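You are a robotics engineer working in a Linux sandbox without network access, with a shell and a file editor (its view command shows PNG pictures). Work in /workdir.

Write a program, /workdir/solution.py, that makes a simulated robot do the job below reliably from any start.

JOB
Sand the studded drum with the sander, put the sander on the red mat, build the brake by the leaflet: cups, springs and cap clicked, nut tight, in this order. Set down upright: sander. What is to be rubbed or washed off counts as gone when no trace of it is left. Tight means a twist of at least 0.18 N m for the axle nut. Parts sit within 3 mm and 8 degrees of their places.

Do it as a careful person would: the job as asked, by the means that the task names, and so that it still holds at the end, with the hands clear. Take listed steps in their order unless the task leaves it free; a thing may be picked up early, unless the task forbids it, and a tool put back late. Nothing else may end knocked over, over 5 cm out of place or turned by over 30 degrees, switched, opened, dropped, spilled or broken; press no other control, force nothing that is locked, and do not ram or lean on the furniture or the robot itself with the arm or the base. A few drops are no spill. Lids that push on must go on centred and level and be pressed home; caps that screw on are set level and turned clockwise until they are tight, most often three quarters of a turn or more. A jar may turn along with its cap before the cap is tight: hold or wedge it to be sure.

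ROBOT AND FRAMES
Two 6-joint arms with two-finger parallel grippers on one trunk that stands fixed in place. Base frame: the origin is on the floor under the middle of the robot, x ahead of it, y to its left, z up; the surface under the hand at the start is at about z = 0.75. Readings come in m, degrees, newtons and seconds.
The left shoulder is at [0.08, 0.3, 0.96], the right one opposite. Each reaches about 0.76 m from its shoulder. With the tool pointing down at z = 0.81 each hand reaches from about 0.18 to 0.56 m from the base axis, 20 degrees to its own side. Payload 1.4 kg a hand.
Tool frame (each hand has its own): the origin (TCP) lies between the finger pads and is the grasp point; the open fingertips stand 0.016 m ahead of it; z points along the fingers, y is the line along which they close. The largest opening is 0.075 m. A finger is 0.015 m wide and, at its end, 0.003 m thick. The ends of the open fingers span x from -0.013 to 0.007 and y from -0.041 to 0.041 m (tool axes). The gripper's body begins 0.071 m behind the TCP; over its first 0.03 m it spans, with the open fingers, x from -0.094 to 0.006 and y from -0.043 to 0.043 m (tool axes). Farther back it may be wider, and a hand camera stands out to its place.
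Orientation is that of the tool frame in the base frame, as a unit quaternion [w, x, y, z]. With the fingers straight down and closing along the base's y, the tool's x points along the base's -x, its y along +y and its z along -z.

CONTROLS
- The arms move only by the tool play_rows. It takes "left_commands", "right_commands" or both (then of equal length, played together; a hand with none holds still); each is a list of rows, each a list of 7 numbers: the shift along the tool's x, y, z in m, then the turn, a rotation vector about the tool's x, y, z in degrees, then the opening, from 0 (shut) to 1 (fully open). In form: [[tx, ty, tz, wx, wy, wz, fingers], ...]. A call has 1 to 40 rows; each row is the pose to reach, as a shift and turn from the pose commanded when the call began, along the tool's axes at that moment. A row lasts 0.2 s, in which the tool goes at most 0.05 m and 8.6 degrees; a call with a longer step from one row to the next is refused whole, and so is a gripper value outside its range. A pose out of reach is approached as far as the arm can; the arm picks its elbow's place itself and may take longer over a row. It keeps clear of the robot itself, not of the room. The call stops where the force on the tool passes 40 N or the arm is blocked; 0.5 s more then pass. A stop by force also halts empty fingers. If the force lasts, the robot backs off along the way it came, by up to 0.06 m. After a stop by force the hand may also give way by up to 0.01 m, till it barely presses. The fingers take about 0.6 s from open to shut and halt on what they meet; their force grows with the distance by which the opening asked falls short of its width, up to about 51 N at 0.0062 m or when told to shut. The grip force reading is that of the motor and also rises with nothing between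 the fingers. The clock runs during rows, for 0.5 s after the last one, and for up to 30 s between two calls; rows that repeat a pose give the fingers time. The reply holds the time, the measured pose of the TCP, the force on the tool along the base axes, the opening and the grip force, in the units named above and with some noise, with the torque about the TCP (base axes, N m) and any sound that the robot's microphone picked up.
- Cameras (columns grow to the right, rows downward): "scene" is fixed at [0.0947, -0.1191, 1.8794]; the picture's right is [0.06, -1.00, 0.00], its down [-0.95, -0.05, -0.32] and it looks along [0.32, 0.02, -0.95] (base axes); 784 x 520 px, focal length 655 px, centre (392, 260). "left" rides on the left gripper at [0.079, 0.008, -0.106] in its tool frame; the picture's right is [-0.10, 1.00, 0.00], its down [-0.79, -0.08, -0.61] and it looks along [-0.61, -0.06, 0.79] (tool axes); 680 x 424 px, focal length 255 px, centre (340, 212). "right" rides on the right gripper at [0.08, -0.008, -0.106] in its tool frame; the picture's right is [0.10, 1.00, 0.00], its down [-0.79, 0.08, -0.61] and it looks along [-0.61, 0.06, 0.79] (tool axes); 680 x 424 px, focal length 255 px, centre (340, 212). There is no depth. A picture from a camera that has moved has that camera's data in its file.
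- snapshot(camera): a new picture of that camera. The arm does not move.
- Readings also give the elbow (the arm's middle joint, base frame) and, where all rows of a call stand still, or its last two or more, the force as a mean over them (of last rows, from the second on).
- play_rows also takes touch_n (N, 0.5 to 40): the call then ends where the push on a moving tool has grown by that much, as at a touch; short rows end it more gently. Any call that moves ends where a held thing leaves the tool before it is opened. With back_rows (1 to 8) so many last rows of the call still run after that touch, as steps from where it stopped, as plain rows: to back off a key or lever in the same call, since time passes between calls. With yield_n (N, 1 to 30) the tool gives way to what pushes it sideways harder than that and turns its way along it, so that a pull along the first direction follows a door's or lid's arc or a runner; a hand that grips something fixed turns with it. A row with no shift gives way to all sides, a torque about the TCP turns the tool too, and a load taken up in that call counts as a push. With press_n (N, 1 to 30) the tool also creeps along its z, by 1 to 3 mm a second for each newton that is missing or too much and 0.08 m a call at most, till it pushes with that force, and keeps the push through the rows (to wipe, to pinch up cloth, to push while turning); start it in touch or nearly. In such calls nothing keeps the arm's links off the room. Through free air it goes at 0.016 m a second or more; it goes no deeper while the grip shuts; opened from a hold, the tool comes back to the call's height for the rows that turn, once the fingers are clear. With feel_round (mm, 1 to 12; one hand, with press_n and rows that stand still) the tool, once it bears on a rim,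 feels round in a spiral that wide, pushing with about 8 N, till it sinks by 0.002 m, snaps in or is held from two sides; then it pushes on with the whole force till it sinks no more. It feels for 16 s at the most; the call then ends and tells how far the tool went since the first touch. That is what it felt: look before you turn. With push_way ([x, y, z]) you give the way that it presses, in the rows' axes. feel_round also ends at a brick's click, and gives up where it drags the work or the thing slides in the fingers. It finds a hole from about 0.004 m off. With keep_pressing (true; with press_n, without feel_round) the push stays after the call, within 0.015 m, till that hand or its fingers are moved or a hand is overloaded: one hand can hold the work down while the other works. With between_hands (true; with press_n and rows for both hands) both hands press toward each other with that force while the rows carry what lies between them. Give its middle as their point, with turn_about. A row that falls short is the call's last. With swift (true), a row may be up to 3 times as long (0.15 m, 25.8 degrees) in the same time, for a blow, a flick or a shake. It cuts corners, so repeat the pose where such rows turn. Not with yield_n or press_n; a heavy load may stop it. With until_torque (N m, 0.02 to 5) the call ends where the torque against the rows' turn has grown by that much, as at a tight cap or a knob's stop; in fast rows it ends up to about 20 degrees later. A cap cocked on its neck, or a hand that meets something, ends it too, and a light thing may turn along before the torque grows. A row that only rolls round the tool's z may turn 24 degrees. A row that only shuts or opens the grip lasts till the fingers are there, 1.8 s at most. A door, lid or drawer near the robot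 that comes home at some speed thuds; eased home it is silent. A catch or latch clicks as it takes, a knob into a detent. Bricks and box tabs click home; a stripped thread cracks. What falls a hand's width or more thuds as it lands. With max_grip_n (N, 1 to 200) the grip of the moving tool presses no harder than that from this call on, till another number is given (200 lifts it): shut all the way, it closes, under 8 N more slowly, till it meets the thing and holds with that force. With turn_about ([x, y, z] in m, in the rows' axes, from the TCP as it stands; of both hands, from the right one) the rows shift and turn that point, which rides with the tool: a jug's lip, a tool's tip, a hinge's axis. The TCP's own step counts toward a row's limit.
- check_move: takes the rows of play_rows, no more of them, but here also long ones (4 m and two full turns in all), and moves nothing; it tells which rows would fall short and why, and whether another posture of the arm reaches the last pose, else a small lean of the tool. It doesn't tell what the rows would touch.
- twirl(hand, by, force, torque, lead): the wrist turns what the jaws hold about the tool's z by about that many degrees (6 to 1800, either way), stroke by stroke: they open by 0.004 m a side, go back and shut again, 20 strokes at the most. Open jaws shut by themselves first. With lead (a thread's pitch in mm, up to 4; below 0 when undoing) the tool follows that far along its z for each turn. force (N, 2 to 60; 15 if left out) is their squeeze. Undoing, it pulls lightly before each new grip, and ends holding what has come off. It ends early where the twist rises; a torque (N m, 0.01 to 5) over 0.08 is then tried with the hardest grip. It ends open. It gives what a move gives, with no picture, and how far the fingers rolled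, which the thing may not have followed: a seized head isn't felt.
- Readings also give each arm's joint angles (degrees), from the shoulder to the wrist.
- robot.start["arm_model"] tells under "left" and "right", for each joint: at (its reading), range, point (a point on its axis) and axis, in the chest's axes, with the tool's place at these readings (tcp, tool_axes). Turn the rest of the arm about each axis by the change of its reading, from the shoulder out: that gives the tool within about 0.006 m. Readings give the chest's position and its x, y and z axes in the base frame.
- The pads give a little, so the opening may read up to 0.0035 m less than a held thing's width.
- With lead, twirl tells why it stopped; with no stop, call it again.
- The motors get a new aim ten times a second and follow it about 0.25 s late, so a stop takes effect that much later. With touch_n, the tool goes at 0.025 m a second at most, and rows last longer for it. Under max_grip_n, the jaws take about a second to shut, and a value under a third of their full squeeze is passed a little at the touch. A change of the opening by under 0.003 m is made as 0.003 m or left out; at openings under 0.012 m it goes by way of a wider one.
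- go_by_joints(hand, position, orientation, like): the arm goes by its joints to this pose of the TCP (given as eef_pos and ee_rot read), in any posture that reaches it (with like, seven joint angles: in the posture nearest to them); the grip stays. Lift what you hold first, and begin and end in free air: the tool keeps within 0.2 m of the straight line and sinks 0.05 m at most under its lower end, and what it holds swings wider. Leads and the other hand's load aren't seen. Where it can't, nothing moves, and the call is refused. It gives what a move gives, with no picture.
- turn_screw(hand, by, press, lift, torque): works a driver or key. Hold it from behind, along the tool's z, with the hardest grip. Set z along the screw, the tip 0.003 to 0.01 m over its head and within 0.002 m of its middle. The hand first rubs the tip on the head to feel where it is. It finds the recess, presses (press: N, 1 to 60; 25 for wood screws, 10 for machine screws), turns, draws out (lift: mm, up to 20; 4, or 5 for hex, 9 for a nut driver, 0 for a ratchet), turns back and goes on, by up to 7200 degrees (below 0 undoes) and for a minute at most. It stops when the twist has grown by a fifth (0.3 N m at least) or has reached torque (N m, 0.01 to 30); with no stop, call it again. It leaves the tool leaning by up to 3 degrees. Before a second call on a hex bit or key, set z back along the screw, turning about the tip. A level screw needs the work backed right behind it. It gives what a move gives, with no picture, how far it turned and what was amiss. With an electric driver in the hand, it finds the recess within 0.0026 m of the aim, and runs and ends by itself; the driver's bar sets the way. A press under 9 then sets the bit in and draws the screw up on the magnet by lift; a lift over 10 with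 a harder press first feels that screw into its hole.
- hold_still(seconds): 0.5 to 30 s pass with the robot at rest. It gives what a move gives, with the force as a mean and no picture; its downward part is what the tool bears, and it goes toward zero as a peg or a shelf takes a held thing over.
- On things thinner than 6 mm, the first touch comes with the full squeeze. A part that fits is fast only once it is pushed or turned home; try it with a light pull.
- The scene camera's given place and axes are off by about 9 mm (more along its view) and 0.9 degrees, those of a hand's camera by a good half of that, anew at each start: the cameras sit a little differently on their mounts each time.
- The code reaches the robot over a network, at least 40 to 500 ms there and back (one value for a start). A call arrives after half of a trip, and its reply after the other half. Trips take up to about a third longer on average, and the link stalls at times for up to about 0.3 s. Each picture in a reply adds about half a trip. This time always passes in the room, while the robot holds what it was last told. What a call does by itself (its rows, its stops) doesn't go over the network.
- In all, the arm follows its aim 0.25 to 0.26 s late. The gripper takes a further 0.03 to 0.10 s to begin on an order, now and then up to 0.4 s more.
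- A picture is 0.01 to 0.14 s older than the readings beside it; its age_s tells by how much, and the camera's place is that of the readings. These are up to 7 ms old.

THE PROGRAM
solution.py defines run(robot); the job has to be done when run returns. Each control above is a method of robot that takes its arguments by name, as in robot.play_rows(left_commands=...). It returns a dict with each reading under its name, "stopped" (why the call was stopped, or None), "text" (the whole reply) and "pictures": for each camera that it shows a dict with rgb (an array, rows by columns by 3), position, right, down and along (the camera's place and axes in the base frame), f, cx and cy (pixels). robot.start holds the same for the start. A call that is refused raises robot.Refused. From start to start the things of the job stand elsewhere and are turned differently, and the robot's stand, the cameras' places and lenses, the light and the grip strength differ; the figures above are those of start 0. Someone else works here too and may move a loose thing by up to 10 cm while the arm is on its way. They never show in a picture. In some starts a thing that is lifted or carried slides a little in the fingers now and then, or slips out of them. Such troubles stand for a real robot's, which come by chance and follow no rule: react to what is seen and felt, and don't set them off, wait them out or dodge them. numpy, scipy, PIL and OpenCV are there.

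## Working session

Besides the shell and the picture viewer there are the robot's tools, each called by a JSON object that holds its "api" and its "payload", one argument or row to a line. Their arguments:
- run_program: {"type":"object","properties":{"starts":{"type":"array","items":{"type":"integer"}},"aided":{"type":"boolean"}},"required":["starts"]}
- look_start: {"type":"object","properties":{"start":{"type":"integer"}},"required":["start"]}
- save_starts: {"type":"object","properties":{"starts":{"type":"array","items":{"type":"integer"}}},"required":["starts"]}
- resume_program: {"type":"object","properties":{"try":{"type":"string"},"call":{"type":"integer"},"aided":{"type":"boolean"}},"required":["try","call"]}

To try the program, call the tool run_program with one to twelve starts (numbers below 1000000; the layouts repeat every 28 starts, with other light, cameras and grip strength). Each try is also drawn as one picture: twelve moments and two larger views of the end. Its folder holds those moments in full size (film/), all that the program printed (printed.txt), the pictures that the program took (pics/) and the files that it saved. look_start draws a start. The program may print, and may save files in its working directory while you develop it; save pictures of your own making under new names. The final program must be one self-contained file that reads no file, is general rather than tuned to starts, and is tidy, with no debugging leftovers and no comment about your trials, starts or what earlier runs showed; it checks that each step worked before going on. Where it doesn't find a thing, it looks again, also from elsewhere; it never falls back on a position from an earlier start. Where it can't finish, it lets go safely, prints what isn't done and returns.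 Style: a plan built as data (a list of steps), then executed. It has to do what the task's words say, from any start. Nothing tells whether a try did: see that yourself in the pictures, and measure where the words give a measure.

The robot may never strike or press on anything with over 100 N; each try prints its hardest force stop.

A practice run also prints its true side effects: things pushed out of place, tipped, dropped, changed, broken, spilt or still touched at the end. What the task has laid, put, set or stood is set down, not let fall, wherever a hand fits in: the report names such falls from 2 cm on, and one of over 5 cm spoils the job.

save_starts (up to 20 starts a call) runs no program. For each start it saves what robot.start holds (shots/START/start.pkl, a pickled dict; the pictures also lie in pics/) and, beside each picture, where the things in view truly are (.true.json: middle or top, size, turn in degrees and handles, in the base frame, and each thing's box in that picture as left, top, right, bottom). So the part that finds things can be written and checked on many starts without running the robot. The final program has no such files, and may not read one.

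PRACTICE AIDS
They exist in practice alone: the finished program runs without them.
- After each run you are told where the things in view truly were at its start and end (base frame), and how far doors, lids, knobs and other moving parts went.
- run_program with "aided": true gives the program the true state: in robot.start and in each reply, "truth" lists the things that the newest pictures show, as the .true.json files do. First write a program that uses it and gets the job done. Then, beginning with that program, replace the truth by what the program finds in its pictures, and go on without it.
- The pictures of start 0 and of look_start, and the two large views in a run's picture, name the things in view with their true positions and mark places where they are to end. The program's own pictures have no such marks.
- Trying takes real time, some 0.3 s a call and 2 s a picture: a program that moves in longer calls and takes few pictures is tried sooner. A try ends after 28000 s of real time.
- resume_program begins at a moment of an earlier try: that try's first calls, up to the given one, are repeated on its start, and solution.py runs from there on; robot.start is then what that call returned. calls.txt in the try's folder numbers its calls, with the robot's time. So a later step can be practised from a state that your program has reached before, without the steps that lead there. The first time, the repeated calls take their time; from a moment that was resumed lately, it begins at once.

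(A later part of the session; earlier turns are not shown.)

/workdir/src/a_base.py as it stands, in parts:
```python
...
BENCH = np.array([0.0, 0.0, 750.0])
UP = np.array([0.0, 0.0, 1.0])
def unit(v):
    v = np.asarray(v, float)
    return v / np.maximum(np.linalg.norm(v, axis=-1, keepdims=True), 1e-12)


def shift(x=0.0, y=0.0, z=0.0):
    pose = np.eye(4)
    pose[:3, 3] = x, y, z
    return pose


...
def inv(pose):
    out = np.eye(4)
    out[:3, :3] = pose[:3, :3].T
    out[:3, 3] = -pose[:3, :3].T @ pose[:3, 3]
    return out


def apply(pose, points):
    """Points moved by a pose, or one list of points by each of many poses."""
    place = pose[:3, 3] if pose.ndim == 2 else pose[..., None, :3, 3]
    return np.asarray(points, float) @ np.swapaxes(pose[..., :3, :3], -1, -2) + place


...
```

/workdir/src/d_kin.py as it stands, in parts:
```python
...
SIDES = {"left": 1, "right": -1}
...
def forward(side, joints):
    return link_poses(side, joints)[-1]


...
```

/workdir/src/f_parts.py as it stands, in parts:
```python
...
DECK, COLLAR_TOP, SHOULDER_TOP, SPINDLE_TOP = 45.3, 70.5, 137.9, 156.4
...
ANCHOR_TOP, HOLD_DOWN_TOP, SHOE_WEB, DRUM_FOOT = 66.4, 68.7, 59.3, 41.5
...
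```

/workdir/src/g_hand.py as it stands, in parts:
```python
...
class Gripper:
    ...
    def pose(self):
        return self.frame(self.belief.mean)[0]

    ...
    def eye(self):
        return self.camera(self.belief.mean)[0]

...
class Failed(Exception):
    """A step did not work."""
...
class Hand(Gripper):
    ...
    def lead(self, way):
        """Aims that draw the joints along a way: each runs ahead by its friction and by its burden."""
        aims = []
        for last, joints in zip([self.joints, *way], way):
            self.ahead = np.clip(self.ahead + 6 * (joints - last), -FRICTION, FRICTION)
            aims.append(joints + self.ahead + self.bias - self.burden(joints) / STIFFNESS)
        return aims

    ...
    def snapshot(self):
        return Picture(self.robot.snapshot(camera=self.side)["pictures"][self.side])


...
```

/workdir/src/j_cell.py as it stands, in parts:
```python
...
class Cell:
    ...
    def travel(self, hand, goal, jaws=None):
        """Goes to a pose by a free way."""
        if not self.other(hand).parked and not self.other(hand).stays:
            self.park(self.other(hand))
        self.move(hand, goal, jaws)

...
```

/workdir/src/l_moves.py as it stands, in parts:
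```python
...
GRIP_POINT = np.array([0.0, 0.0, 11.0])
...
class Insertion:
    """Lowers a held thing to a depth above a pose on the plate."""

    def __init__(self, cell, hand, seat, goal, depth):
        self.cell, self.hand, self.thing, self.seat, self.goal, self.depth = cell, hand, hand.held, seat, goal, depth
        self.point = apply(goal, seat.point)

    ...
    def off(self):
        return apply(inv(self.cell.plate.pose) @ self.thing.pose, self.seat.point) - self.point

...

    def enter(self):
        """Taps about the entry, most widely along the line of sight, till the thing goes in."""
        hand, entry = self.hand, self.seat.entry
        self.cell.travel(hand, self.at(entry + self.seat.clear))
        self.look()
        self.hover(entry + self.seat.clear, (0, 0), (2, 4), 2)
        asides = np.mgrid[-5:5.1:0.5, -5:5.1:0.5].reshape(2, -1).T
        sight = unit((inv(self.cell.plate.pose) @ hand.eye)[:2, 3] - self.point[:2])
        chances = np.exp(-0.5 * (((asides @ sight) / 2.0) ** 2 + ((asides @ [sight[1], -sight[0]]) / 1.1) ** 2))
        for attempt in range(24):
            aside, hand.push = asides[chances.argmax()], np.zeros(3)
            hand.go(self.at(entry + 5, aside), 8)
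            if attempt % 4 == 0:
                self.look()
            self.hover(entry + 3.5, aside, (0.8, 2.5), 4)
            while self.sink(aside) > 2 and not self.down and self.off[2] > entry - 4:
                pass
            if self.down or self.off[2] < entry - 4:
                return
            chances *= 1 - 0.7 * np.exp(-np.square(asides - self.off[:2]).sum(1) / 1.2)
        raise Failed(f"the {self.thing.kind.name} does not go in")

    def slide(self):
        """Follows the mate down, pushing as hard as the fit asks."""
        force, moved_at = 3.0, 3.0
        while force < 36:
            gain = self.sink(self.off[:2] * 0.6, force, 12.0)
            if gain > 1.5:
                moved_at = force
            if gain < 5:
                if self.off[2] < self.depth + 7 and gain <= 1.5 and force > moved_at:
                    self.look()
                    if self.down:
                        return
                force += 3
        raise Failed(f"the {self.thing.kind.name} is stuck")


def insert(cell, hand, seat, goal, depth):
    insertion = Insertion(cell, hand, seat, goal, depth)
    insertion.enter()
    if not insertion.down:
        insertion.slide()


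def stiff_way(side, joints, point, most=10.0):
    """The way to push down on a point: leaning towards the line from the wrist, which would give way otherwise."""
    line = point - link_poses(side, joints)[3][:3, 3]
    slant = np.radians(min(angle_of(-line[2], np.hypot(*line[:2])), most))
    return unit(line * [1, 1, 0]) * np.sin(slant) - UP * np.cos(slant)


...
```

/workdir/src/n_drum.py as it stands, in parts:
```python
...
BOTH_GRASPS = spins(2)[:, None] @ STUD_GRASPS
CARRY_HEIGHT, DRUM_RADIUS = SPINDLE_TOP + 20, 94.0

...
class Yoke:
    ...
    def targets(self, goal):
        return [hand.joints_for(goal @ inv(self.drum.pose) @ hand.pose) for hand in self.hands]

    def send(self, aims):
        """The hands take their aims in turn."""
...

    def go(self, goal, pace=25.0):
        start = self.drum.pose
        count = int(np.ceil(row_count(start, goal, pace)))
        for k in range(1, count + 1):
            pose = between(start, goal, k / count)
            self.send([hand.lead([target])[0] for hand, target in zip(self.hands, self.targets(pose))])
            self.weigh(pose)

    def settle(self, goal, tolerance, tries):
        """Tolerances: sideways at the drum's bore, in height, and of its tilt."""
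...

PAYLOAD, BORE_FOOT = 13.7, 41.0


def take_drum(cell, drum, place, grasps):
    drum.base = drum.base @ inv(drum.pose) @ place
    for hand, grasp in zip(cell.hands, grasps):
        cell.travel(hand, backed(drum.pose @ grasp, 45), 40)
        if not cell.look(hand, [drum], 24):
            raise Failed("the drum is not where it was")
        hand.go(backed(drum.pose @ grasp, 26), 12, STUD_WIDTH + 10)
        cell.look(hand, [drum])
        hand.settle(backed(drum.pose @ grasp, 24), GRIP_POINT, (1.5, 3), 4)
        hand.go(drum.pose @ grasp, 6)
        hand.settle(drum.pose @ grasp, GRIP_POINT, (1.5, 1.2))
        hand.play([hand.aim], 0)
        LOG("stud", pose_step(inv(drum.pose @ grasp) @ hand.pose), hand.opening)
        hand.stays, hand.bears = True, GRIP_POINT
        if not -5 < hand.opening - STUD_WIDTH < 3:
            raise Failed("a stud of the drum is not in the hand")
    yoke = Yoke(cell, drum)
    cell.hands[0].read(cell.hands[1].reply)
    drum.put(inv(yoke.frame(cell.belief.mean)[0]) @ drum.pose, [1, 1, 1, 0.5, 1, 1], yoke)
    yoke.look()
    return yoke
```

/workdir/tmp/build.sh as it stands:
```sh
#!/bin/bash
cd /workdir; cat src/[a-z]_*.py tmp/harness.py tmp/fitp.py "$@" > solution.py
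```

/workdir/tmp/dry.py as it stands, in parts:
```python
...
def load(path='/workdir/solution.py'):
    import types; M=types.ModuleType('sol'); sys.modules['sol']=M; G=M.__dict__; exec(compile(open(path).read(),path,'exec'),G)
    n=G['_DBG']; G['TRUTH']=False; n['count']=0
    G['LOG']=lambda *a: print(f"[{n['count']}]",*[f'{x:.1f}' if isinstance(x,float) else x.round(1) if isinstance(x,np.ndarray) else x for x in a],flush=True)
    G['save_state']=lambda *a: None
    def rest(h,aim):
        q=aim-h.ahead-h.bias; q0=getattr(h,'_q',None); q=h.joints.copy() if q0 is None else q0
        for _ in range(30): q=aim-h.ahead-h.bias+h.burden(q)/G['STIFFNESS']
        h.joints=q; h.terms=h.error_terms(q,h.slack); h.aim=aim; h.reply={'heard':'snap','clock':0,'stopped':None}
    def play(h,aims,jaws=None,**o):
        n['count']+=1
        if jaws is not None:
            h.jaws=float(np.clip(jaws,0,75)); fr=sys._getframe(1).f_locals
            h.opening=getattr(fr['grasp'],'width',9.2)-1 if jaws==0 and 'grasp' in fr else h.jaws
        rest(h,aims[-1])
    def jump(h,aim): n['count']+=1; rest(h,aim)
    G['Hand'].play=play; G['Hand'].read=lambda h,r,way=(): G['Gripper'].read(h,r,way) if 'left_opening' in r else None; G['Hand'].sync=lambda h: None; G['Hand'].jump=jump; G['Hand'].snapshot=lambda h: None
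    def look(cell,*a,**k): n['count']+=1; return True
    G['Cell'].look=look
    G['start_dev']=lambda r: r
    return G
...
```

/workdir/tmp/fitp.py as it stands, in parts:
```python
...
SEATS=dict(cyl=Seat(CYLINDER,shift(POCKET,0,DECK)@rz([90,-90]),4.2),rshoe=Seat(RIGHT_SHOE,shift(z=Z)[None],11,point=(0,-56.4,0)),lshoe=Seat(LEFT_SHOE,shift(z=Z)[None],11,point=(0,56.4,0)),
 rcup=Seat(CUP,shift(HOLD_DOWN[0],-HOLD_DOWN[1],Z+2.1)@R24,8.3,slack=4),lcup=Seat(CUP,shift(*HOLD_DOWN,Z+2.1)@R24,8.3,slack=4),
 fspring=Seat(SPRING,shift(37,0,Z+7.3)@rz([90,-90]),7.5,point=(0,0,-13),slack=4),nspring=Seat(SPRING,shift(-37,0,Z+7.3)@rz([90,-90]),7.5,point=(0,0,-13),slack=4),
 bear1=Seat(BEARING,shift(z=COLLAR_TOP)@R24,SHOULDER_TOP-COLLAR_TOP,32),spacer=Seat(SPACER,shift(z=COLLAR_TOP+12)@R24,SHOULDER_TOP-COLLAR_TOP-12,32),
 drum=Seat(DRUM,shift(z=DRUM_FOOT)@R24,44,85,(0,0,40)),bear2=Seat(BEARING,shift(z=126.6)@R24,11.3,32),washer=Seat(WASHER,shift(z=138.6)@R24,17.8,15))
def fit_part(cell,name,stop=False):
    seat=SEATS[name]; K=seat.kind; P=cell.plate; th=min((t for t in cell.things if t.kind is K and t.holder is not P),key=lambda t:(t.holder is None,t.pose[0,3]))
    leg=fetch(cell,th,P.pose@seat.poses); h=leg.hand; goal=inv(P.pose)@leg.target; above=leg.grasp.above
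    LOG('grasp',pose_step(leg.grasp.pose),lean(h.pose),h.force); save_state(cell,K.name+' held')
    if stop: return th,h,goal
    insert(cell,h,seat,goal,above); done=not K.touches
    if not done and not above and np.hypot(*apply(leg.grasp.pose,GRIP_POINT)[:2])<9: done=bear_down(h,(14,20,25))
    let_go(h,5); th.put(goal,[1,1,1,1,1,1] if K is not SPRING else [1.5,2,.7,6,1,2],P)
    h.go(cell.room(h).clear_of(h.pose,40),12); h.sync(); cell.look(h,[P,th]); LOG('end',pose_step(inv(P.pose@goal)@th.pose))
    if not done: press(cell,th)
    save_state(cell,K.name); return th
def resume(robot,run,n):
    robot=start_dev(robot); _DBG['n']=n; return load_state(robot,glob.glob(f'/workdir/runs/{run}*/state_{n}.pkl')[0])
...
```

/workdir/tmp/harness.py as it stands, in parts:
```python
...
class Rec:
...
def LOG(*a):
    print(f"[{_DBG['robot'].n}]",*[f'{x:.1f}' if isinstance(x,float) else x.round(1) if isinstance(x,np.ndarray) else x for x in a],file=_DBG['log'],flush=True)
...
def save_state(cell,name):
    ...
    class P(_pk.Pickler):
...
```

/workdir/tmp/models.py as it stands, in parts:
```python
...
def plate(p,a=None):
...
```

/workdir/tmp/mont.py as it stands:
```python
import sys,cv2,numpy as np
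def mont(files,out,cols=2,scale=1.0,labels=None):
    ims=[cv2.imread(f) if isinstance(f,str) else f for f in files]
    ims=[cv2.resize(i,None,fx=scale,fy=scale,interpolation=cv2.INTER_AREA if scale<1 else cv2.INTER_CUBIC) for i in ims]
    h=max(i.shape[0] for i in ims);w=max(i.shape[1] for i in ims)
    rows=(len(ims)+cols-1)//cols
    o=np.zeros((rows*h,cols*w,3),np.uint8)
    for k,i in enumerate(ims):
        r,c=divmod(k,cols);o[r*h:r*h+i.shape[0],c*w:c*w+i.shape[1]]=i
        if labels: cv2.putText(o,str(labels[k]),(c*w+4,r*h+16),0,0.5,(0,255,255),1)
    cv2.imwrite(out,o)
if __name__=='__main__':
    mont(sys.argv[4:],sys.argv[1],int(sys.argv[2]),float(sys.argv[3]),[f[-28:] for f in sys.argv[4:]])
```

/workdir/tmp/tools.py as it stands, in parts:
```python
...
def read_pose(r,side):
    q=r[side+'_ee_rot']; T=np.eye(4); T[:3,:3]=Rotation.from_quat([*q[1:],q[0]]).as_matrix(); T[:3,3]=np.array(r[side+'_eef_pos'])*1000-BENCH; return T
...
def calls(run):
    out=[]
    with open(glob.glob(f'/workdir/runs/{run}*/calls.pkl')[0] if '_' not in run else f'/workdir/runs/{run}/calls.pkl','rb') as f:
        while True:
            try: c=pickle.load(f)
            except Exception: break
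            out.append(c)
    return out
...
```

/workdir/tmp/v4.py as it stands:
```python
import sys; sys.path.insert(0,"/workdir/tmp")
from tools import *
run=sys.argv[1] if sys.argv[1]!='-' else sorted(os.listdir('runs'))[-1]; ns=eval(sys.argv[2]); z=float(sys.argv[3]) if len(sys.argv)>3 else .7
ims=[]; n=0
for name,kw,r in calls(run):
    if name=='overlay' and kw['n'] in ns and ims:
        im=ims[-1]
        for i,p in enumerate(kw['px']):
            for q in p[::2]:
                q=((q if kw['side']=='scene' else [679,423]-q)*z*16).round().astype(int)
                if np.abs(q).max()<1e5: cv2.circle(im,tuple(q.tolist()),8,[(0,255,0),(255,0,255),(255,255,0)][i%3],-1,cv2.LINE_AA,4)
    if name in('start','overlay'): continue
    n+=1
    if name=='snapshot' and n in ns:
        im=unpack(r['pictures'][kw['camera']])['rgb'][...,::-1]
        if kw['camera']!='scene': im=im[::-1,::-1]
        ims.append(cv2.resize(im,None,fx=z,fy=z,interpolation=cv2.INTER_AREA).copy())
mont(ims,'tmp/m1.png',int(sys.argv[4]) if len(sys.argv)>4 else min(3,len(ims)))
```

View /workdir/tmp/m1.png

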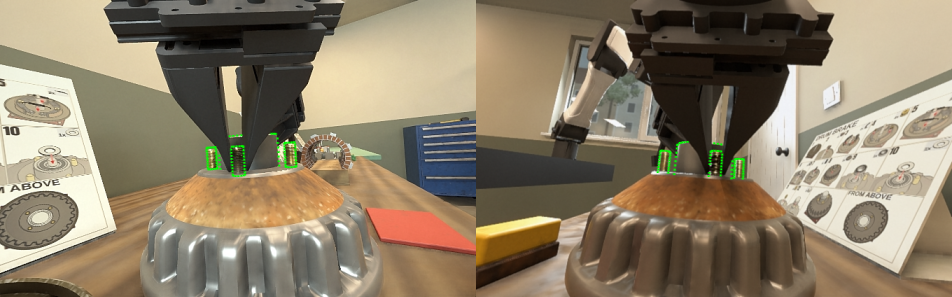

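```bash
cd /workdir && tmp/e <<'E'
cut('src/l_moves.py','    def enter(self):','    def slide(self):','''    def approach(self):
        """Comes over the entry; gives the doubt that is left about its place, which is widest along the line of sight."""
        height = self.seat.entry + self.seat.clear
        self.cell.travel(self.hand, self.at(height))
        self.look()
        self.hover(height, (0, 0), (2, 4), 2)
        sight = unit((inv(self.cell.plate.pose) @ self.hand.eye)[:2, 3] - self.point[:2])
        return np.array([sight / 2.0, [sight[1] / 1.1, -sight[0] / 1.1]])

    def rise(self, height, aside):
        self.hand.push = np.zeros(3)
        self.hand.go(self.at(height, aside), 8)

    def enter(self):
        """Taps about the entry, at the likeliest places first, till the thing goes in."""
        entry, asides = self.seat.entry, np.mgrid[-6:6.1:0.5, -6:6.1:0.5].reshape(2, -1).T
        chances = np.exp(-0.5 * np.square(asides @ self.approach().T).sum(1))
        for attempt in range(24):
            aside = asides[chances.argmax()]
            self.rise(entry + 5, aside)
            if attempt % 4 == 0:
                self.look()
            self.hover(entry + 3.5, aside, (0.8, 2.5), 4)
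            while self.sink(aside) > 2 and not self.down and self.off[2] > entry - 4:
                pass
            if self.down or self.off[2] < entry - 4:
                return
            chances *= 1 - 0.7 * np.exp(-np.square(asides - self.off[:2]).sum(1) / 1.2)
        raise Failed(f"the {self.thing.kind.name} does not go in")

''')
sub('src/l_moves.py','''    def __init__(self, cell, hand, seat, goal, depth):
        self.cell, self.hand, self.thing, self.seat, self.goal, self.depth = cell, hand, hand.held, seat, goal, depth
''','''    def __init__(self, cell, thing, seat, goal, depth=0.0):
        self.cell, self.thing, self.hand, self.seat, self.goal, self.depth = cell, thing, thing.holder, seat, goal, depth
''')
cut('src/l_moves.py','def insert(cell','def stiff_way','''    def run(self):
        self.enter()
        if not self.down:
            self.slide()


''')
sub('src/l_moves.py','''is stuck")


''','''is stuck")

''')
sub('tmp/fitp.py','insert(cell,h,seat,goal,above)','Insertion(cell,th,seat,goal,above).run()')
cut('src/n_drum.py','PAYLOAD, BORE_FOOT =','def take_drum','''class Lowering(Insertion):
    """The insertion of the drum, which hangs in the yoke."""

    def at(self, height, aside=(0, 0)):
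        return self.cell.plate.pose @ shift(*aside, height) @ self.goal

    def look(self):
        self.hand.look()
        self.cell.watcher.snapshot()

    def hover(self, height, aside, tolerance, tries):
        self.hand.settle(self.at(height, aside), (*tolerance, 1.0), tries)

    def approach(self):
        yoke, top = self.hand, CARRY_HEIGHT - DRUM_FOOT
        yoke.go(shift(z=CARRY_HEIGHT - self.thing.pose[2, 3]) @ self.thing.pose)
        yoke.settle(shift(z=CARRY_HEIGHT - self.thing.pose[2, 3]) @ self.thing.pose, (10, 6, 3), 4)
        yoke.go(self.at(top))
        for height, tolerance in ((top, 5), (top - 42, 3), (self.seat.entry + 18, 1.5)):
            yoke.go(self.at(height))
            self.look()
            self.hover(height, (0, 0), (tolerance, 4), 6)
        return np.eye(2) / 2.5

    def rise(self, height, aside):
        for hand in self.cell.hands:
            hand.push = np.zeros(3)
        self.hand.step(self.at(height, aside))

    def sink(self, aside, force=3.0, step=8.0):
        before = self.off[2]
        for hand in self.cell.hands:
            hand.push = -(force - 2) / 2 * UP
        self.hand.step(self.at(max(before - step, -2), aside))
        return before - self.off[2]


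''')
sub('src/n_drum.py','''            self.send([hand.lead([target])[0] for hand, target in zip(self.hands, self.targets(pose))])
''','''            self.step(pose)
''')
sub('src/n_drum.py','''    def go(self, goal, pace=25.0):''','''    def step(self, goal):
        self.send([hand.lead([target])[0] for hand, target in zip(self.hands, self.targets(goal))])

    def go(self, goal, pace=25.0):''')
sub('src/n_drum.py','CARRY_HEIGHT, DRUM_RADIUS = SPINDLE_TOP + 20, 94.0','CARRY_HEIGHT, DRUM_RADIUS, BORE_FOOT, PAYLOAD = SPINDLE_TOP + 20, 94.0, 41.0, 13.7')
E
cat > tmp/run12.py <<'E'
def run(robot):
    cell=resume(robot,'043',497)
    try:
        y=cell.yoke; D=y.drum; P=cell.plate
        g=D.pose.copy()
        for w in (5,9,11):
            for h in cell.hands: h.weight=w
            y.step(g)
        y.settle(shift(z=25)@g,(8,6,2),10)
        I=Lowering(cell,D,SEATS['drum'],inv(P.pose)@cell.seat)
        I.enter(); save_state(cell,'entered'); I.slide(); save_state(cell,'down')
    except Exception: LOG(_tb.format_exc()[-700:])
E
tmp/build.sh tmp/run12.py; sed -i "s/G\['Hand'\].snapshot=lambda h: None/G['Hand'].snapshot=G['Watcher'].snapshot=lambda h: None/" tmp/dry.py; python tmp/dry.py 24 | cut -c1-220 | tail -24
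```

```text
[20]   y [ -42.8 -214.4  154.7   -0.5    0.1   56.5] (12.3, [-1.0, 0.0, 3.0], 9.2) (12.3, [-0.0, 1.0, 4.0], 9.2) 
[22]   y [ -42.8 -214.4  176.4   -0.5    0.1   56.5] (12.3, [-1.0, 0.0, 3.0], 9.2) (12.3, [-0.0, 1.0, 4.0], 9.2) 
[24]   y [ -38.  -190.4  176.2   -0.4    0.1   55.6] (12.3, [-1.0, 0.0, 3.0], 9.2) (12.3, [-0.0, 1.0, 4.0], 9.2) 
[26]   y [ -33.2 -166.6  176.3   -0.3    0.1   54.9] (12.3, [-1.0, 0.0, 3.0], 9.2) (12.3, [-0.0, 1.0, 4.0], 9.2) 
[28]   y [ -28.4 -142.7  176.3   -0.3    0.1   54.2] (12.3, [-1.0, 0.0, 3.0], 9.2) (12.4, [-0.0, 1.0, 4.0], 9.2) 
[30]   y [ -23.6 -118.9  176.3   -0.2    0.    53.5] (12.3, [-1.0, 0.0, 3.0], 9.2) (12.4, [-0.0, 1.0, 4.0], 9.2) 
[32]   y [-18.8 -95.  176.3  -0.2   0.   52.7] (12.3, [-1.0, 0.0, 3.0], 9.2) (12.4, [-0.0, 1.0, 4.0], 9.2) 
[34]   y [-14.  -71.2 176.3  -0.2   0.   52. ] (12.3, [-1.0, 0.0, 3.0], 9.2) (12.4, [-0.0, 1.0, 4.0], 9.2) 
[36]   y [ -9.2 -47.3 176.2  -0.1   0.   51.3] (12.3, [-1.0, 0.0, 3.0], 9.2) (12.4, [-0.0, 1.0, 4.0], 9.2) 
[38]   y [ -4.4 -23.5 176.2  -0.1  -0.   50.6] (12.3, [-1.0, 0.0, 3.0], 9.2) (12.4, [-0.0, 1.0, 4.0], 9.2) 
[40]   y [  0.3   0.4 176.2  -0.   -0.   49.9] (12.3, [-1.0, 0.0, 3.0], 9.2) (12.4, [-0.0, 1.0, 4.0], 9.2) 
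[42]   y [  0.3   0.4 176.2  -0.   -0.   49.9] (12.3, [-1.0, 0.0, 3.0], 9.2) (12.4, [-0.0, 1.0, 4.0], 9.2) 
[46]   y [  0.4   0.4 155.2  -0.   -0.   49.8] (12.3, [-1.0, 0.0, 3.0], 9.2) (12.4, [-0.0, 1.0, 4.0], 9.2) 
[48]   y [  0.3   0.4 134.2  -0.   -0.   49.9] (12.3, [-1.0, 0.0, 3.0], 9.2) (12.4, [-0.0, 1.0, 4.0], 9.2) 
[52]   y [  0.4   0.5 118.7   0.   -0.   49.8] (12.3, [-1.0, 0.0, 3.0], 9.2) (12.4, [-0.0, 1.0, 4.0], 9.2) 
[54]   y [  0.3   0.4 103.3   0.   -0.   49.9] (12.3, [-1.0, 0.0, 3.0], 9.2) (12.4, [-0.0, 1.0, 4.0], 9.2) 
[58]   y [ 0.3  0.4 90.3  0.  -0.  49.9] (12.3, [-1.0, 0.0, 3.0], 9.2) (12.4, [-0.0, 1.0, 4.0], 9.2) 
[62]   y [ 0.3  0.4 82.2  0.  -0.  49.9] (12.3, [-1.0, 0.0, 3.0], 9.2) (12.4, [-0.0, 1.0, 4.0], 9.2) 
[64]   y [ 0.3  0.4 74.1  0.  -0.  49.9] (12.3, [-1.0, 0.0, 3.0], 9.2) (12.4, [-0.0, 1.0, 4.0], 9.2) 
[66]   y [ 0.4  0.5 62.   0.  -0.  49.9] (12.3, [-1.0, 0.0, 3.0], 9.2) (12.4, [-0.0, 1.0, 4.0], 9.2) 
[68]   y [ 0.4  0.5 49.9  0.  -0.  49.9] (12.3, [-1.0, 0.0, 3.0], 9.2) (12.4, [-0.0, 1.0, 4.0], 9.2) 
[70]   y [ 0.4  0.5 39.3  0.  -0.  49.9] (12.3, [-1.0, 0.0, 3.0], 9.2) (12.4, [-0.0, 1.0, 4.0], 9.2) 
[72]   y [ 0.4  0.5 39.3  0.  -0.  49.9] (12.3, [-1.0, 0.0, 3.0], 9.2) (12.4, [-0.0, 1.0, 4.0], 9.2) 
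[74]   y [ 0.4  0.5 39.3  0.  -0.  49.9] (12.3, [-1.0, 0.0, 3.0], 9.2) (12.4, [-0.0, 1.0, 4.0], 9.2) 
```

{"api": "resume_program", "payload": {
  "try": "runs/043_start24",
  "call": 497,
  "aided": true
}}

```text
start 24: the program ran to its end; ended at 734 s after 53 calls; force stops 0; side effects: br drum is still touched; picture: runs/044_start24/film.png
truly, at the start (base frame, m): sander middle [0.343, -0.138, 0.768], turned -103.0 degrees; studded drum middle [0.55, -0.166, 0.798], turned 51.0 degrees; red mat top [0.36, -0.27, 0.755], turned -90.0 degrees; wheel cylinder middle [0.366, 0.378, 0.763], turned 72.0 degrees; relined shoe middle [0.484, 0.415, 0.764], turned 77.0 degrees; wheel bearing middle [0.345, 0.108, 0.756], turned -36.0 degrees; relined shoe middle [0.422, 0.275, 0.764], turned -97.0 degrees; wheel bearing middle [0.406, 0.184, 0.756], turned 49.0 degrees; spacer tube middle [0.425, 0.061, 0.772], turned -174.0 degrees; axle washer middle [0.365, 0.035, 0.763], turned -90.0 degrees; hold-down cup middle [0.533, 0.488, 0.756], turned -8.0 degrees; hold-down cup middle [0.375, 0.44, 0.756], turned -128.0 degrees; return spring middle [0.653, 0.217, 0.754], turned -140.0 degrees; return spring middle [0.625, 0.376, 0.754], turned -17.0 degrees; axle nut middle [0.384, -0.025, 0.756], turned -144.0 degrees; dust cap middle [0.639, 0.47, 0.765], turned 4.0 degrees
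truly, at the end (base frame, m): sander middle [0.343, -0.138, 0.768], turned -103.0 degrees; studded drum middle [0.545, 0.075, 0.973], turned 50.0 degrees; red mat top [0.36, -0.27, 0.755], turned -90.0 degrees; relined shoe middle [0.544, 0.109, 0.809], turned 90.0 degrees; relined shoe middle [0.544, 0.031, 0.809], turned -90.0 degrees; wheel bearing middle [0.407, 0.184, 0.756], turned 50.0 degrees; axle washer middle [0.365, 0.035, 0.763], turned -90.0 degrees; hold-down cup middle [0.545, 0.014, 0.817], turned -148.0 degrees; return spring middle [0.508, 0.07, 0.812], turned 91.0 degrees; dust cap middle [0.639, 0.47, 0.765], turned 4.0 degrees; brake leaflet middle [0.834, 0.068, 0.883], turned -96.0 degrees
```

```bash
cd /workdir && grep -v '   T ' runs/$(ls runs | tail -1)/log.txt | sed 's/\.0,/,/g; s/\.0\]/]/g; s/  */ /g' | cut -c1-150 | tail -90
```

```text
[2] y [ -43.1 -214.5 -0.3 -0.6 0.2 56.9] (5, [-1, 1, -4], 9.2) (5, [0, -1, -3], 9.2) T[502, -142, 48]/57/0
[4] y [ -43.4 -214.3 -0.3 -0.4 0.2 56.3] (9, [-1, -0, -8], 9.2) (9, [-0, -0, -7], 9.2) T[502, -142, 48]/57/0
[6] y [ -43.6 -214. -0.5 -0. 0.1 56.6] (11, [1, 0, -11], 9.2) (11, [-2, -0, -10], 9.2) T[502, -143, 48]/57/0
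[8] y [ -43.4 -217.1 14.7 -2.3 1. 57.1] (12.2, [-2, 1, -12], 9.2) (12.3, [-1, 0, -16], 9.2) T[501, -143, 62]/57/2
[10] y [ -43.4 -213.4 19.5 -0.5 -0. 57. ] (12.8, [-0, -1, -14], 9.2) (12.7, [0, 1, -15], 9.2) T[502, -141, 67]/57/0
[12] y [ -40.7 -215.9 39.6 -1.5 -0.4 56.4] (12.8, [0, 2, -14], 9.2) (12.7, [2, -1, -15], 9.2) T[504, -143, 87]/57/1
[14] y [ -42.1 -214.8 62.7 -0.9 -0.3 57.2] (12.9, [-0, 0, -15], 9.2) (12.8, [-0, 1, -15], 9.2) T[503, -143, 110]/57/1
[16] y [ -42.2 -215.1 84.8 -0.7 -0.2 56.5] (13, [1, 1, -12], 9.2) (12.9, [-3, 1, -15], 9.2) T[503, -144, 132]/57/1
[18] y [ -41.2 -214.9 107. -1.4 -0. 57. ] (13.1, [-0, 1, -13], 9.2) (13, [2, -3, -15], 9.2) T[504, -143, 154]/57/1
[20] y [ -39.7 -212.6 131. -0.8 -0.8 56.9] (13.3, [-0, 0, -15], 9.2) (13.1, [-1, 1, -13], 9.2) T[505, -142, 178]/57/1
[22] y [ -41.4 -214.6 159. -0.9 -0.8 57.1] (13.3, [3, -1, -14], 9.2) (13.1, [3, -1, -12], 9.2) T[503, -144, 206]/58/1
[24] y [ -41.6 -216.9 179.3 -1.4 -0.4 56.4] (13.1, [-3, 2, -16], 9.2) (12.9, [-6, 2, -14], 9.2) T[503, -146, 228]/57/2
[26] y [ -31.3 -197. 182. -2.8 -0.6 54.2] (13, [4, -2, -10], 9.2) (12.7, [6, -2, -11], 9.2) T[513, -125, 229]/54/3
[28] y [ -28.6 -171.2 181.3 -1.4 -0.7 52.2] (12.9, [4, -1, -11], 9.2) (12.5, [-2, -0, -12], 9.4) T[516, -101, 229]/52/2
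[30] y [ -24.9 -147.3 183.4 -2.2 -0.3 52.3] (12.7, [4, -1, -11], 9.2) (12.4, [-6, -0, -14], 9.2) T[519, -76, 231]/52/3
[32] y [ -21. -123.1 183.2 -1.7 -0.6 50.8] (12.5, [5, -2, -10], 9.2) (12.1, [-2, -0, -13], 9.2) T[524, -52, 231]/50/2
[34] y [-17. -98.8 182.9 -1.6 -0.4 50.5] (12.3, [4, -0, -10], 9.2) (11.8, [-7, -3, -14], 9.2) T[527, -28, 231]/50/2
[36] y [-10.9 -74.9 182.3 -1.8 -0.6 49.7] (12, [4, -0, -10], 9.2) (11.5, [0, -2, -13], 9.2) T[533, -4, 230]/50/2
[38] y [ -6.9 -50. 180.4 -0.9 -0.7 49.1] (11.8, [4, -0, -11], 9.2) (11.2, [-7, -3, -13], 9.2) T[538, 20, 228]/49/2
[40] y [ -3.4 -27.6 179. -1.2 -0.2 49. ] (11.7, [5, -0, -10], 9.2) (11, [-6, -3, -14], 9.2) T[541, 42, 227]/49/2
[42] y [ -0.8 -2.1 176.5 -1. 0.1 49.6] (11.6, [-1, 0, -14], 9.2) (10.9, [-7, -3, -14], 9.2) T[544, 68, 224]/49/2
[44] y [ 0.4 -2.5 178.2 -3.2 0. 50.7] (11.6, [-6, 1, -14], 9.2) (10.8, [-6, -1, -14], 9.2) T[543, 71, 224]/50/0
[45] look l drum:0.55/191 f0.68 s4.0 
[46] look r drum:0.57/137 f0.69 s3.0 
[49] y [ -2. 4.8 176.3 2.2 -0.5 50.1] (11.6, [-6, 1, -15], 9.2) (10.6, [12, 3, -9], 9.2) T[543, 73, 224]/50/2
[51] y [ 1.2 -6.6 178.1 -3.1 0.4 50.5] (11.5, [5, -1, -10], 9.2) (10.6, [-5, -2, -13], 9.2) T[543, 66, 223]/50/1
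[53] y [ -8.6 18.7 170.3 14. -0.4 47.3] (11.6, [-5, 1, -14], 9.2) (10.5, [11, 2, -10], 9.2) T[545, 75, 224]/50/2
[53] ttle(self.at(height, aside), (*tolerance, 1.0), tries)
 ~~~~~~~~~~~~~~~~^^^^^^^^^^^^^^^^^^^^^^^^^^^^^^^^^^^^^^^^^^^^^^^^^^
 File "solution.py", line 1886, in settle
 self.send([hand.nudge(target) for hand, target in zip(self.hands, self.targets(goal))])
 ~~~~~~~~~~~~^^^^^^
 File "solution.py", line 1849, in targets
 return [hand.joints_for(goal @ inv(self.drum.pose) @ hand.pose) for hand in self.hands]
 ~~~~~~~~~~~~~~~^^^^^^^^^^^^^^^^^^^^^^^^^^^^^^^^^^^^^^^^
 File "solution.py", line 820, in joints_for
 raise Failed(f"the {self.side} arm is too short")
<run_path>.Failed: the right arm is too short
```

```bash
cd /workdir && cat > tmp/v5.py <<'E'
import sys; sys.path.insert(0,"/workdir/tmp")
from tools import *
n=0
for name,kw,r in calls(sys.argv[1]):
    if name in('start','overlay'): continue
    n+=1
    if name=='go_by_joints' and n in eval(sys.argv[2]):
        s=kw['hand']; q=np.delete(r[s+'_joint angles'],2); pl,pr=[apply(read_pose(r,k),GRIP_POINT) for k in SIDES]
        print(n,s[0],'q',q.round(1),'lag',(np.delete(kw['like'],2)-q).round(1),'L',pl.round(1),'L-R',(pl-pr).round(1),round(r['clock'],1))
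E
python tmp/v5.py 044 "[1,2,19,20,*range(39,54)]" | sed 's/  */ /g'
```

```text
1 l q [ 37.8 45.2 91.2 -9.7 70.4 -11.2] lag [-0.1 -1.9 -0.8 -5.8 -1. 0.4] L [ 494.5 -102. 80.3] L-R [-15.4 81.1 -3. ] 693.3
2 r q [ -3. 41.6 94.4 30.1 25.9 -75.5] lag [-0.1 -1.4 -0.1 -1.7 -3.9 -0. ] L [ 494.4 -102. 80. ] L-R [-15.7 80.2 -5.5] 694.1
19 l q [ 38.7 36.6 72.5 22.1 73.6 -11.5] lag [ 0.2 -7.4 -5.1 -13.1 -1.8 0.5] L [491.2 -98.7 203.8] L-R [-17.3 74.9 -1.2] 707.8
20 r q [ -2.8 33.1 76.5 58.6 25. -79.5] lag [ -0.1 -5.8 -3.5 -0.5 -10. -0.6] L [ 495.2 -103.7 215.1] L-R [-16.9 76.1 -4.9] 708.6
39 l q [ 16.8 23.6 79.9 30.6 56.7 -24.4] lag [-1.6 -5.8 -2.6 -8.5 -1.6 0.2] L [530.6 71.9 262.5] L-R [-1.9 83.7 -9. ] 724.1
40 r q [ 17.7 48.4 44.3 51.6 25.3 -53.4] lag [ 0.7 -3.1 -4.4 -4.6 -7.5 0.4] L [537.2 85.1 262. ] L-R [-2.4 79.9 -8.8] 724.9
41 l q [ 13.5 23.7 79.5 33.2 54. -27.1] lag [-1.5 -5.4 -4.3 -8.1 -1.6 -0.3] L [533.3 95.6 260.9] L-R [ -1.2 83.6 -10. ] 725.7
42 r q [ 20. 54.2 34.9 53.3 25.4 -50.8] lag [ 0.4 -4.2 -2.8 -6.5 -7.5 0.9] L [540. 110.5 259.7] L-R [-3. 80.3 -8.9] 726.6
43 l q [ 12.6 23.9 78.3 35.2 55.9 -28.2] lag [ 0.1 -3.3 -4.4 -8.5 -2.6 -0.1] L [537.8 109.1 260.4] L-R [-3.6 77.5 -9. ] 727.4
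44 r q [ 19.6 55.5 32.2 54.4 24.3 -51.1] lag [-0.1 -4.1 -2.5 -5.6 -7.5 0.4] L [538.4 110. 259.4] L-R [ -6.8 80.4 -12.3] 728.2
48 l q [ 13.2 24.9 75.3 38.3 57.6 -28.9] lag [ 0.6 -3.1 -3.8 -8.3 -2.3 -0.3] L [538.6 108.5 263.6] L-R [-5.8 79.5 -8.2] 729.7
49 r q [ 19.4 54.9 35. 51.9 22.8 -50.5] lag [-0.7 -6.6 -0.7 -7. -7.6 0.8] L [537.8 110.4 260.5] L-R [-6.7 80.7 -7.9] 730.5
50 l q [ 12.8 24.8 76.9 36.4 57.3 -28.3] lag [-0.2 -5.7 -2.2 -9.6 -4.2 0.7] L [540.3 110.3 258.4] L-R [-5.4 83.5 -7.5] 731.3
51 r q [ 19.6 57. 28.3 58.1 24.8 -52.5] lag [ 0.4 -1.5 -7.4 -2.2 -6.6 -1.1] L [539.2 107.7 259.4] L-R [ -5.2 79.7 -13.4] 732.2
52 l q [ 13.6 26.4 72.2 41.8 57.9 -30.3] lag [ 0.1 -2.8 -4.3 -7.4 -2.3 -0.4] L [537.7 107.2 262.8] L-R [-5.9 77.9 -8.7] 733.1
53 r q [ 19.4 53.6 40.7 48.2 23.1 -48.7] lag [-0.4 -7.2 -2.2 -7.1 -7.9 0.6] L [540. 111.5 260.2] L-R [-2. 82.2 7.5] 734.0
```

```bash
cd /workdir && python tmp/v4.py - 45,46,47 .8 && python - <<'E'
import cv2,numpy as np
a=cv2.imread('/workdir/tmp/m1.png'); f=cv2.imread('/workdir/runs/044_start24/film.png')[600:]
f=cv2.resize(f,None,fx=a.shape[1]/f.shape[1]*.8,fy=a.shape[1]/f.shape[1]*.8); f=np.pad(f,((0,0),(0,a.shape[1]-f.shape[1]),(0,0)))
cv2.imwrite('/workdir/tmp/m1.png',np.vstack([a,f]))
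E
```

```text
(no output)
```

View /workdir/tmp/m1.png

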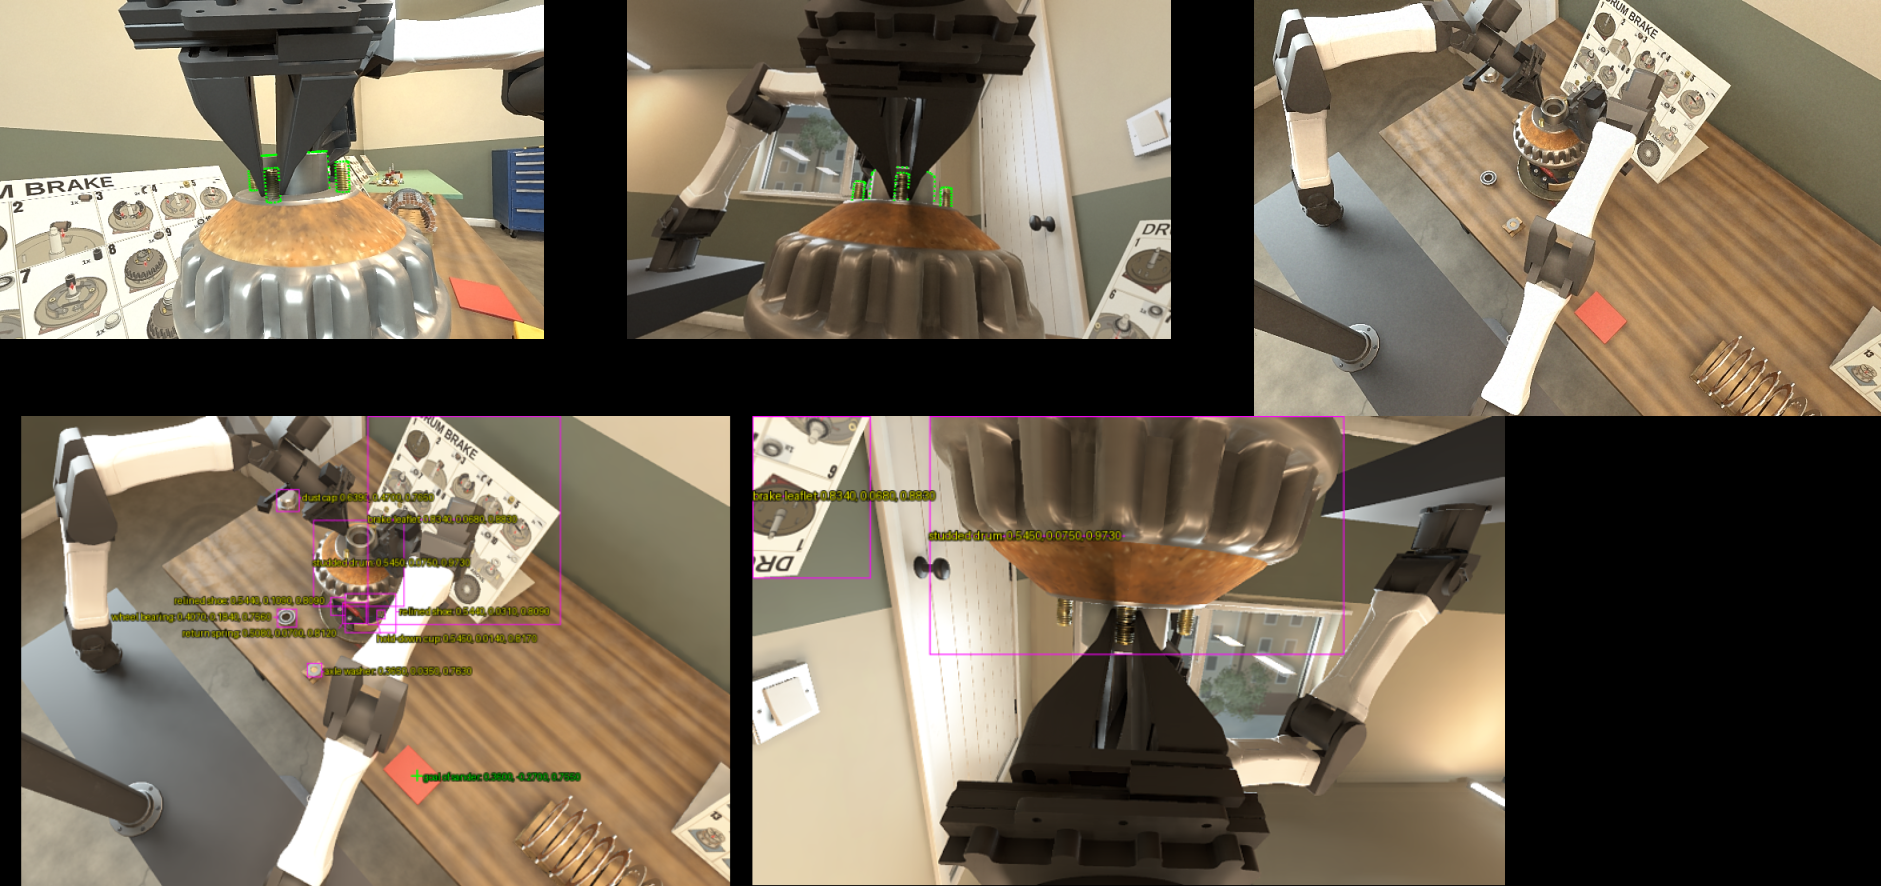

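```bash
cd /workdir && cat > tmp/v5.py <<'E'
import sys; sys.path.insert(0,"/workdir/tmp")
from tools import *
n=0
for name,kw,r in calls(sys.argv[1]):
    if name in('start','overlay'): continue
    n+=1
    if name=='go_by_joints' and n in eval(sys.argv[2]):
        s=kw['hand']; t=[t for t in r['truth'] if 'drum' in t['name']][0]; c=np.array(t['centre'])*1000-BENCH
        pl,pr=[apply(read_pose(r,k),GRIP_POINT) for k in SIDES]; pq=apply(forward('right',np.delete(r['right_joint angles'],2)),GRIP_POINT)
        print(n,s[0],'qR',np.delete(r['right_joint angles'],2),'L-c',(pl-c).round(),'R-c',(pr-c).round(),'fk',(pq-pr).round(),t['tilt'],t['yaw'],r['right_ft_force'],r['right_wrist_torque'])
print(t)
E
python tmp/v5.py 044 "[1,2,19,20,21,22,*range(39,54)]" | sed 's/  */ /g'
```

```text
1 l qR [ -3. 41.8 94.4 30.1 26.3 -75.6] L-c [-7. 40. 32.] R-c [ 8. -41. 35.] fk [ 0. -0. 0.] 0 57.0 [-0.9, -0.1, 4.0] [-0.23, 0.01, -0.11]
2 r qR [ -3. 41.6 94.4 30.1 25.9 -75.5] L-c [-8. 40. 32.] R-c [ 8. -40. 38.] fk [ 0. -0. 0.] 0 57.0 [0.2, -1.0, -3.0] [-0.3, -0.1, -0.07]
19 l qR [ -2.5 33.6 80. 54.9 23.4 -78.5] L-c [-9. 36. 39.] R-c [ 9. -39. 40.] fk [ 0. -0. -0.] 2 58.0 [1.3, -1.0, -11.7] [-0.03, 0.24, 0.02]
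20 r qR [ -2.8 33.1 76.5 58.6 25. -79.5] L-c [-10. 38. 37.] R-c [ 7. -38. 42.] fk [ 0. 0. -0.] 1 57.0 [-1.1, 1.3, -13.4] [-0.14, -0.01, -0.05]
21 l qR [ -2.8 32.7 76.4 60. 22.8 -78.9] L-c [-9. 37. 38.] R-c [ 9. -39. 40.] fk [ 0. 0. -1.] 3 58.0 [0.5, -0.6, -10.8] [-0.15, 0.25, 0.03]
22 r qR [ -3.1 32.6 70.7 65.6 25.2 -80.5] L-c [-10. 39. 37.] R-c [ 8. -38. 42.] fk [ 0. 0. -0.] 1 58.0 [2.7, -1.4, -11.6] [-0.18, 0.08, 0.0]
39 l qR [ 16.2 43.4 52.7 49.1 25.2 -54.1] L-c [-2. 44. 35.] R-c [ -0. -40. 45.] fk [-0. 0. -0.] 2 48.0 [-7.8, 0.9, -14.9] [-0.28, 0.17, -0.02]
40 r qR [ 17.7 48.4 44.3 51.6 25.3 -53.4] L-c [-4. 43. 35.] R-c [ -1. -37. 44.] fk [-0. 0. 0.] 2 49.0 [-6.3, -3.0, -14.4] [-0.02, -0.08, 0.23]
41 l qR [ 18.5 48.4 44.2 51.7 25.4 -52.4] L-c [-2. 44. 35.] R-c [ -1. -40. 45.] fk [0. 0. 0.] 3 47.0 [-3.5, 2.3, -13.2] [-0.04, 0.16, -0.12]
42 r qR [ 20. 54.2 34.9 53.3 25.4 -50.8] L-c [-4. 42. 36.] R-c [ -1. -38. 45.] fk [-0. 0. -1.] 2 49.0 [-7.0, -3.0, -14.0] [-0.07, -0.02, 0.17]
43 l qR [ 20.1 54.2 34.7 53.3 25.1 -50.5] L-c [-4. 39. 35.] R-c [ -1. -38. 44.] fk [0. 0. 0.] 1 49.0 [-3.7, -1.7, -12.6] [-0.01, 0.06, 0.03]
44 r qR [ 19.6 55.5 32.2 54.4 24.3 -51.1] L-c [-5. 39. 35.] R-c [ 2. -41. 48.] fk [ 0. -0. 0.] 0 50.0 [-6.4, -1.0, -14.0] [0.08, -0.04, 0.01]
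48 l qR [ 19.6 55.7 31.6 55.2 24.4 -51.1] L-c [-4. 38. 36.] R-c [ 1. -41. 44.] fk [0. 0. 0.] 0 50.0 [-4.8, -2.3, -13.0] [0.08, -0.04, 0.03]
49 r qR [ 19.4 54.9 35. 51.9 22.8 -50.5] L-c [-5. 37. 36.] R-c [ 2. -43. 44.] fk [-0. 0. -0.] 2 50.0 [12.5, 2.9, -9.0] [-0.24, 0.03, 0.01]
50 l qR [ 19.1 54.2 36.7 50.9 23.3 -50.3] L-c [-4. 41. 37.] R-c [ 2. -42. 45.] fk [ 1. -0. -0.] 0 50.0 [-3.3, 0.4, -13.6] [-0.26, -0.13, -0.01]
51 r qR [ 19.6 57. 28.3 58.1 24.8 -52.5] L-c [-4. 42. 36.] R-c [ 1. -38. 50.] fk [ 0. -0. 0.] 1 50.0 [-5.3, -2.0, -12.7] [0.16, 0.0, 0.03]
52 l qR [ 19.8 58.4 25.7 60.1 25. -52.8] L-c [-4. 38. 36.] R-c [ 2. -40. 45.] fk [ 0. -0. -0.] 1 49.0 [-3.1, -1.6, -12.9] [0.05, 0.07, -0.01]
53 r qR [ 19.4 53.6 40.7 48.2 23.1 -48.7] L-c [-5. 37. 36.] R-c [ -3. -46. 29.] fk [ 0. -0. -0.] 2 50.0 [11.4, 1.8, -10.0] [0.06, 0.07, 0.05]
{'name': 'studded drum', 'centre': [0.545, 0.075, 0.974], 'size': [0.189, 0.189, 0.096], 'yaw': 50.0, 'tilt': 2, 'foot_top_z': [0.92, 1.027]}
```

```bash
cd /workdir && cat > tmp/run13.py <<'E'
def run(robot):
    def rep(r):
        t=[t for t in r['truth'] if 'drum' in t['name']][0]; c=np.array(t['centre'])*1000-BENCH
        pl,pr=[apply(read_pose(r,k),GRIP_POINT) for k in SIDES]
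        print(r['clock'],np.delete(r['right_joint angles'],2),'L-c',(pl-c).round(),'R-c',(pr-c).round(),t['tilt'],c,r['right_ft_force'])
    rep(robot.start)
    for k in range(3): rep(robot.hold_still(seconds=0.5))
E
tmp/build.sh tmp/run13.py
```

```text
(no output)
```

{"api": "resume_program", "payload": {
  "try": "runs/044_start24",
  "call": 550,
  "aided": true
}}

```text
start 24: the program ran to its end; ended at 737 s after 3 calls; force stops 0; side effects: br drum is still touched; picture: runs/045_start24/film.png
truly, at the start (base frame, m): sander middle [0.343, -0.138, 0.768], turned -103.0 degrees; studded drum middle [0.55, -0.166, 0.798], turned 51.0 degrees; red mat top [0.36, -0.27, 0.755], turned -90.0 degrees; wheel cylinder middle [0.366, 0.378, 0.763], turned 72.0 degrees; relined shoe middle [0.484, 0.415, 0.764], turned 77.0 degrees; wheel bearing middle [0.345, 0.108, 0.756], turned -36.0 degrees; relined shoe middle [0.422, 0.275, 0.764], turned -97.0 degrees; wheel bearing middle [0.406, 0.184, 0.756], turned 49.0 degrees; spacer tube middle [0.425, 0.061, 0.772], turned -174.0 degrees; axle washer middle [0.365, 0.035, 0.763], turned -90.0 degrees; hold-down cup middle [0.533, 0.488, 0.756], turned -8.0 degrees; hold-down cup middle [0.375, 0.44, 0.756], turned -128.0 degrees; return spring middle [0.653, 0.217, 0.754], turned -140.0 degrees; return spring middle [0.625, 0.376, 0.754], turned -17.0 degrees; axle nut middle [0.384, -0.025, 0.756], turned -144.0 degrees; dust cap middle [0.639, 0.47, 0.765], turned 4.0 degrees
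truly, at the end (base frame, m): studded drum middle [0.542, 0.075, 0.97], turned 50.0 degrees; red mat top [0.36, -0.27, 0.755], turned -90.0 degrees; relined shoe middle [0.544, 0.109, 0.809], turned 90.0 degrees; relined shoe middle [0.544, 0.031, 0.809], turned -90.0 degrees; wheel bearing middle [0.407, 0.184, 0.756], turned 50.0 degrees; axle washer middle [0.365, 0.035, 0.763], turned -90.0 degrees; hold-down cup middle [0.545, 0.014, 0.817], turned -148.0 degrees; return spring middle [0.508, 0.07, 0.812], turned 91.0 degrees; dust cap middle [0.639, 0.47, 0.765], turned 4.0 degrees; brake leaflet middle [0.834, 0.068, 0.883], turned -96.0 degrees
734.0 [ 19.4  53.6  40.7  48.2  23.1 -48.7] L-c [-5. 36. 36.] R-c [ -3. -46.  28.] 2 [545.  75. 224.] [11.3, 1.8, -10.3]
735.1 [ 19.4  53.2  39.9  47.   22.3 -48.4] L-c [-4. 36. 38.] R-c [  3. -45.  45.] 3 [542.  76. 220.] [10.1, 3.0, -9.2]
736.1 [ 19.4  53.2  39.9  47.   22.3 -48.4] L-c [-4. 36. 38.] R-c [  3. -45.  45.] 3 [542.  76. 220.] [9.3, 2.2, -9.1]
737.2 [ 19.4  53.2  40.   47.   22.3 -48.4] L-c [-4. 37. 38.] R-c [  3. -44.  44.] 3 [542.  75. 220.] [9.7, 2.2, -9.5]
```

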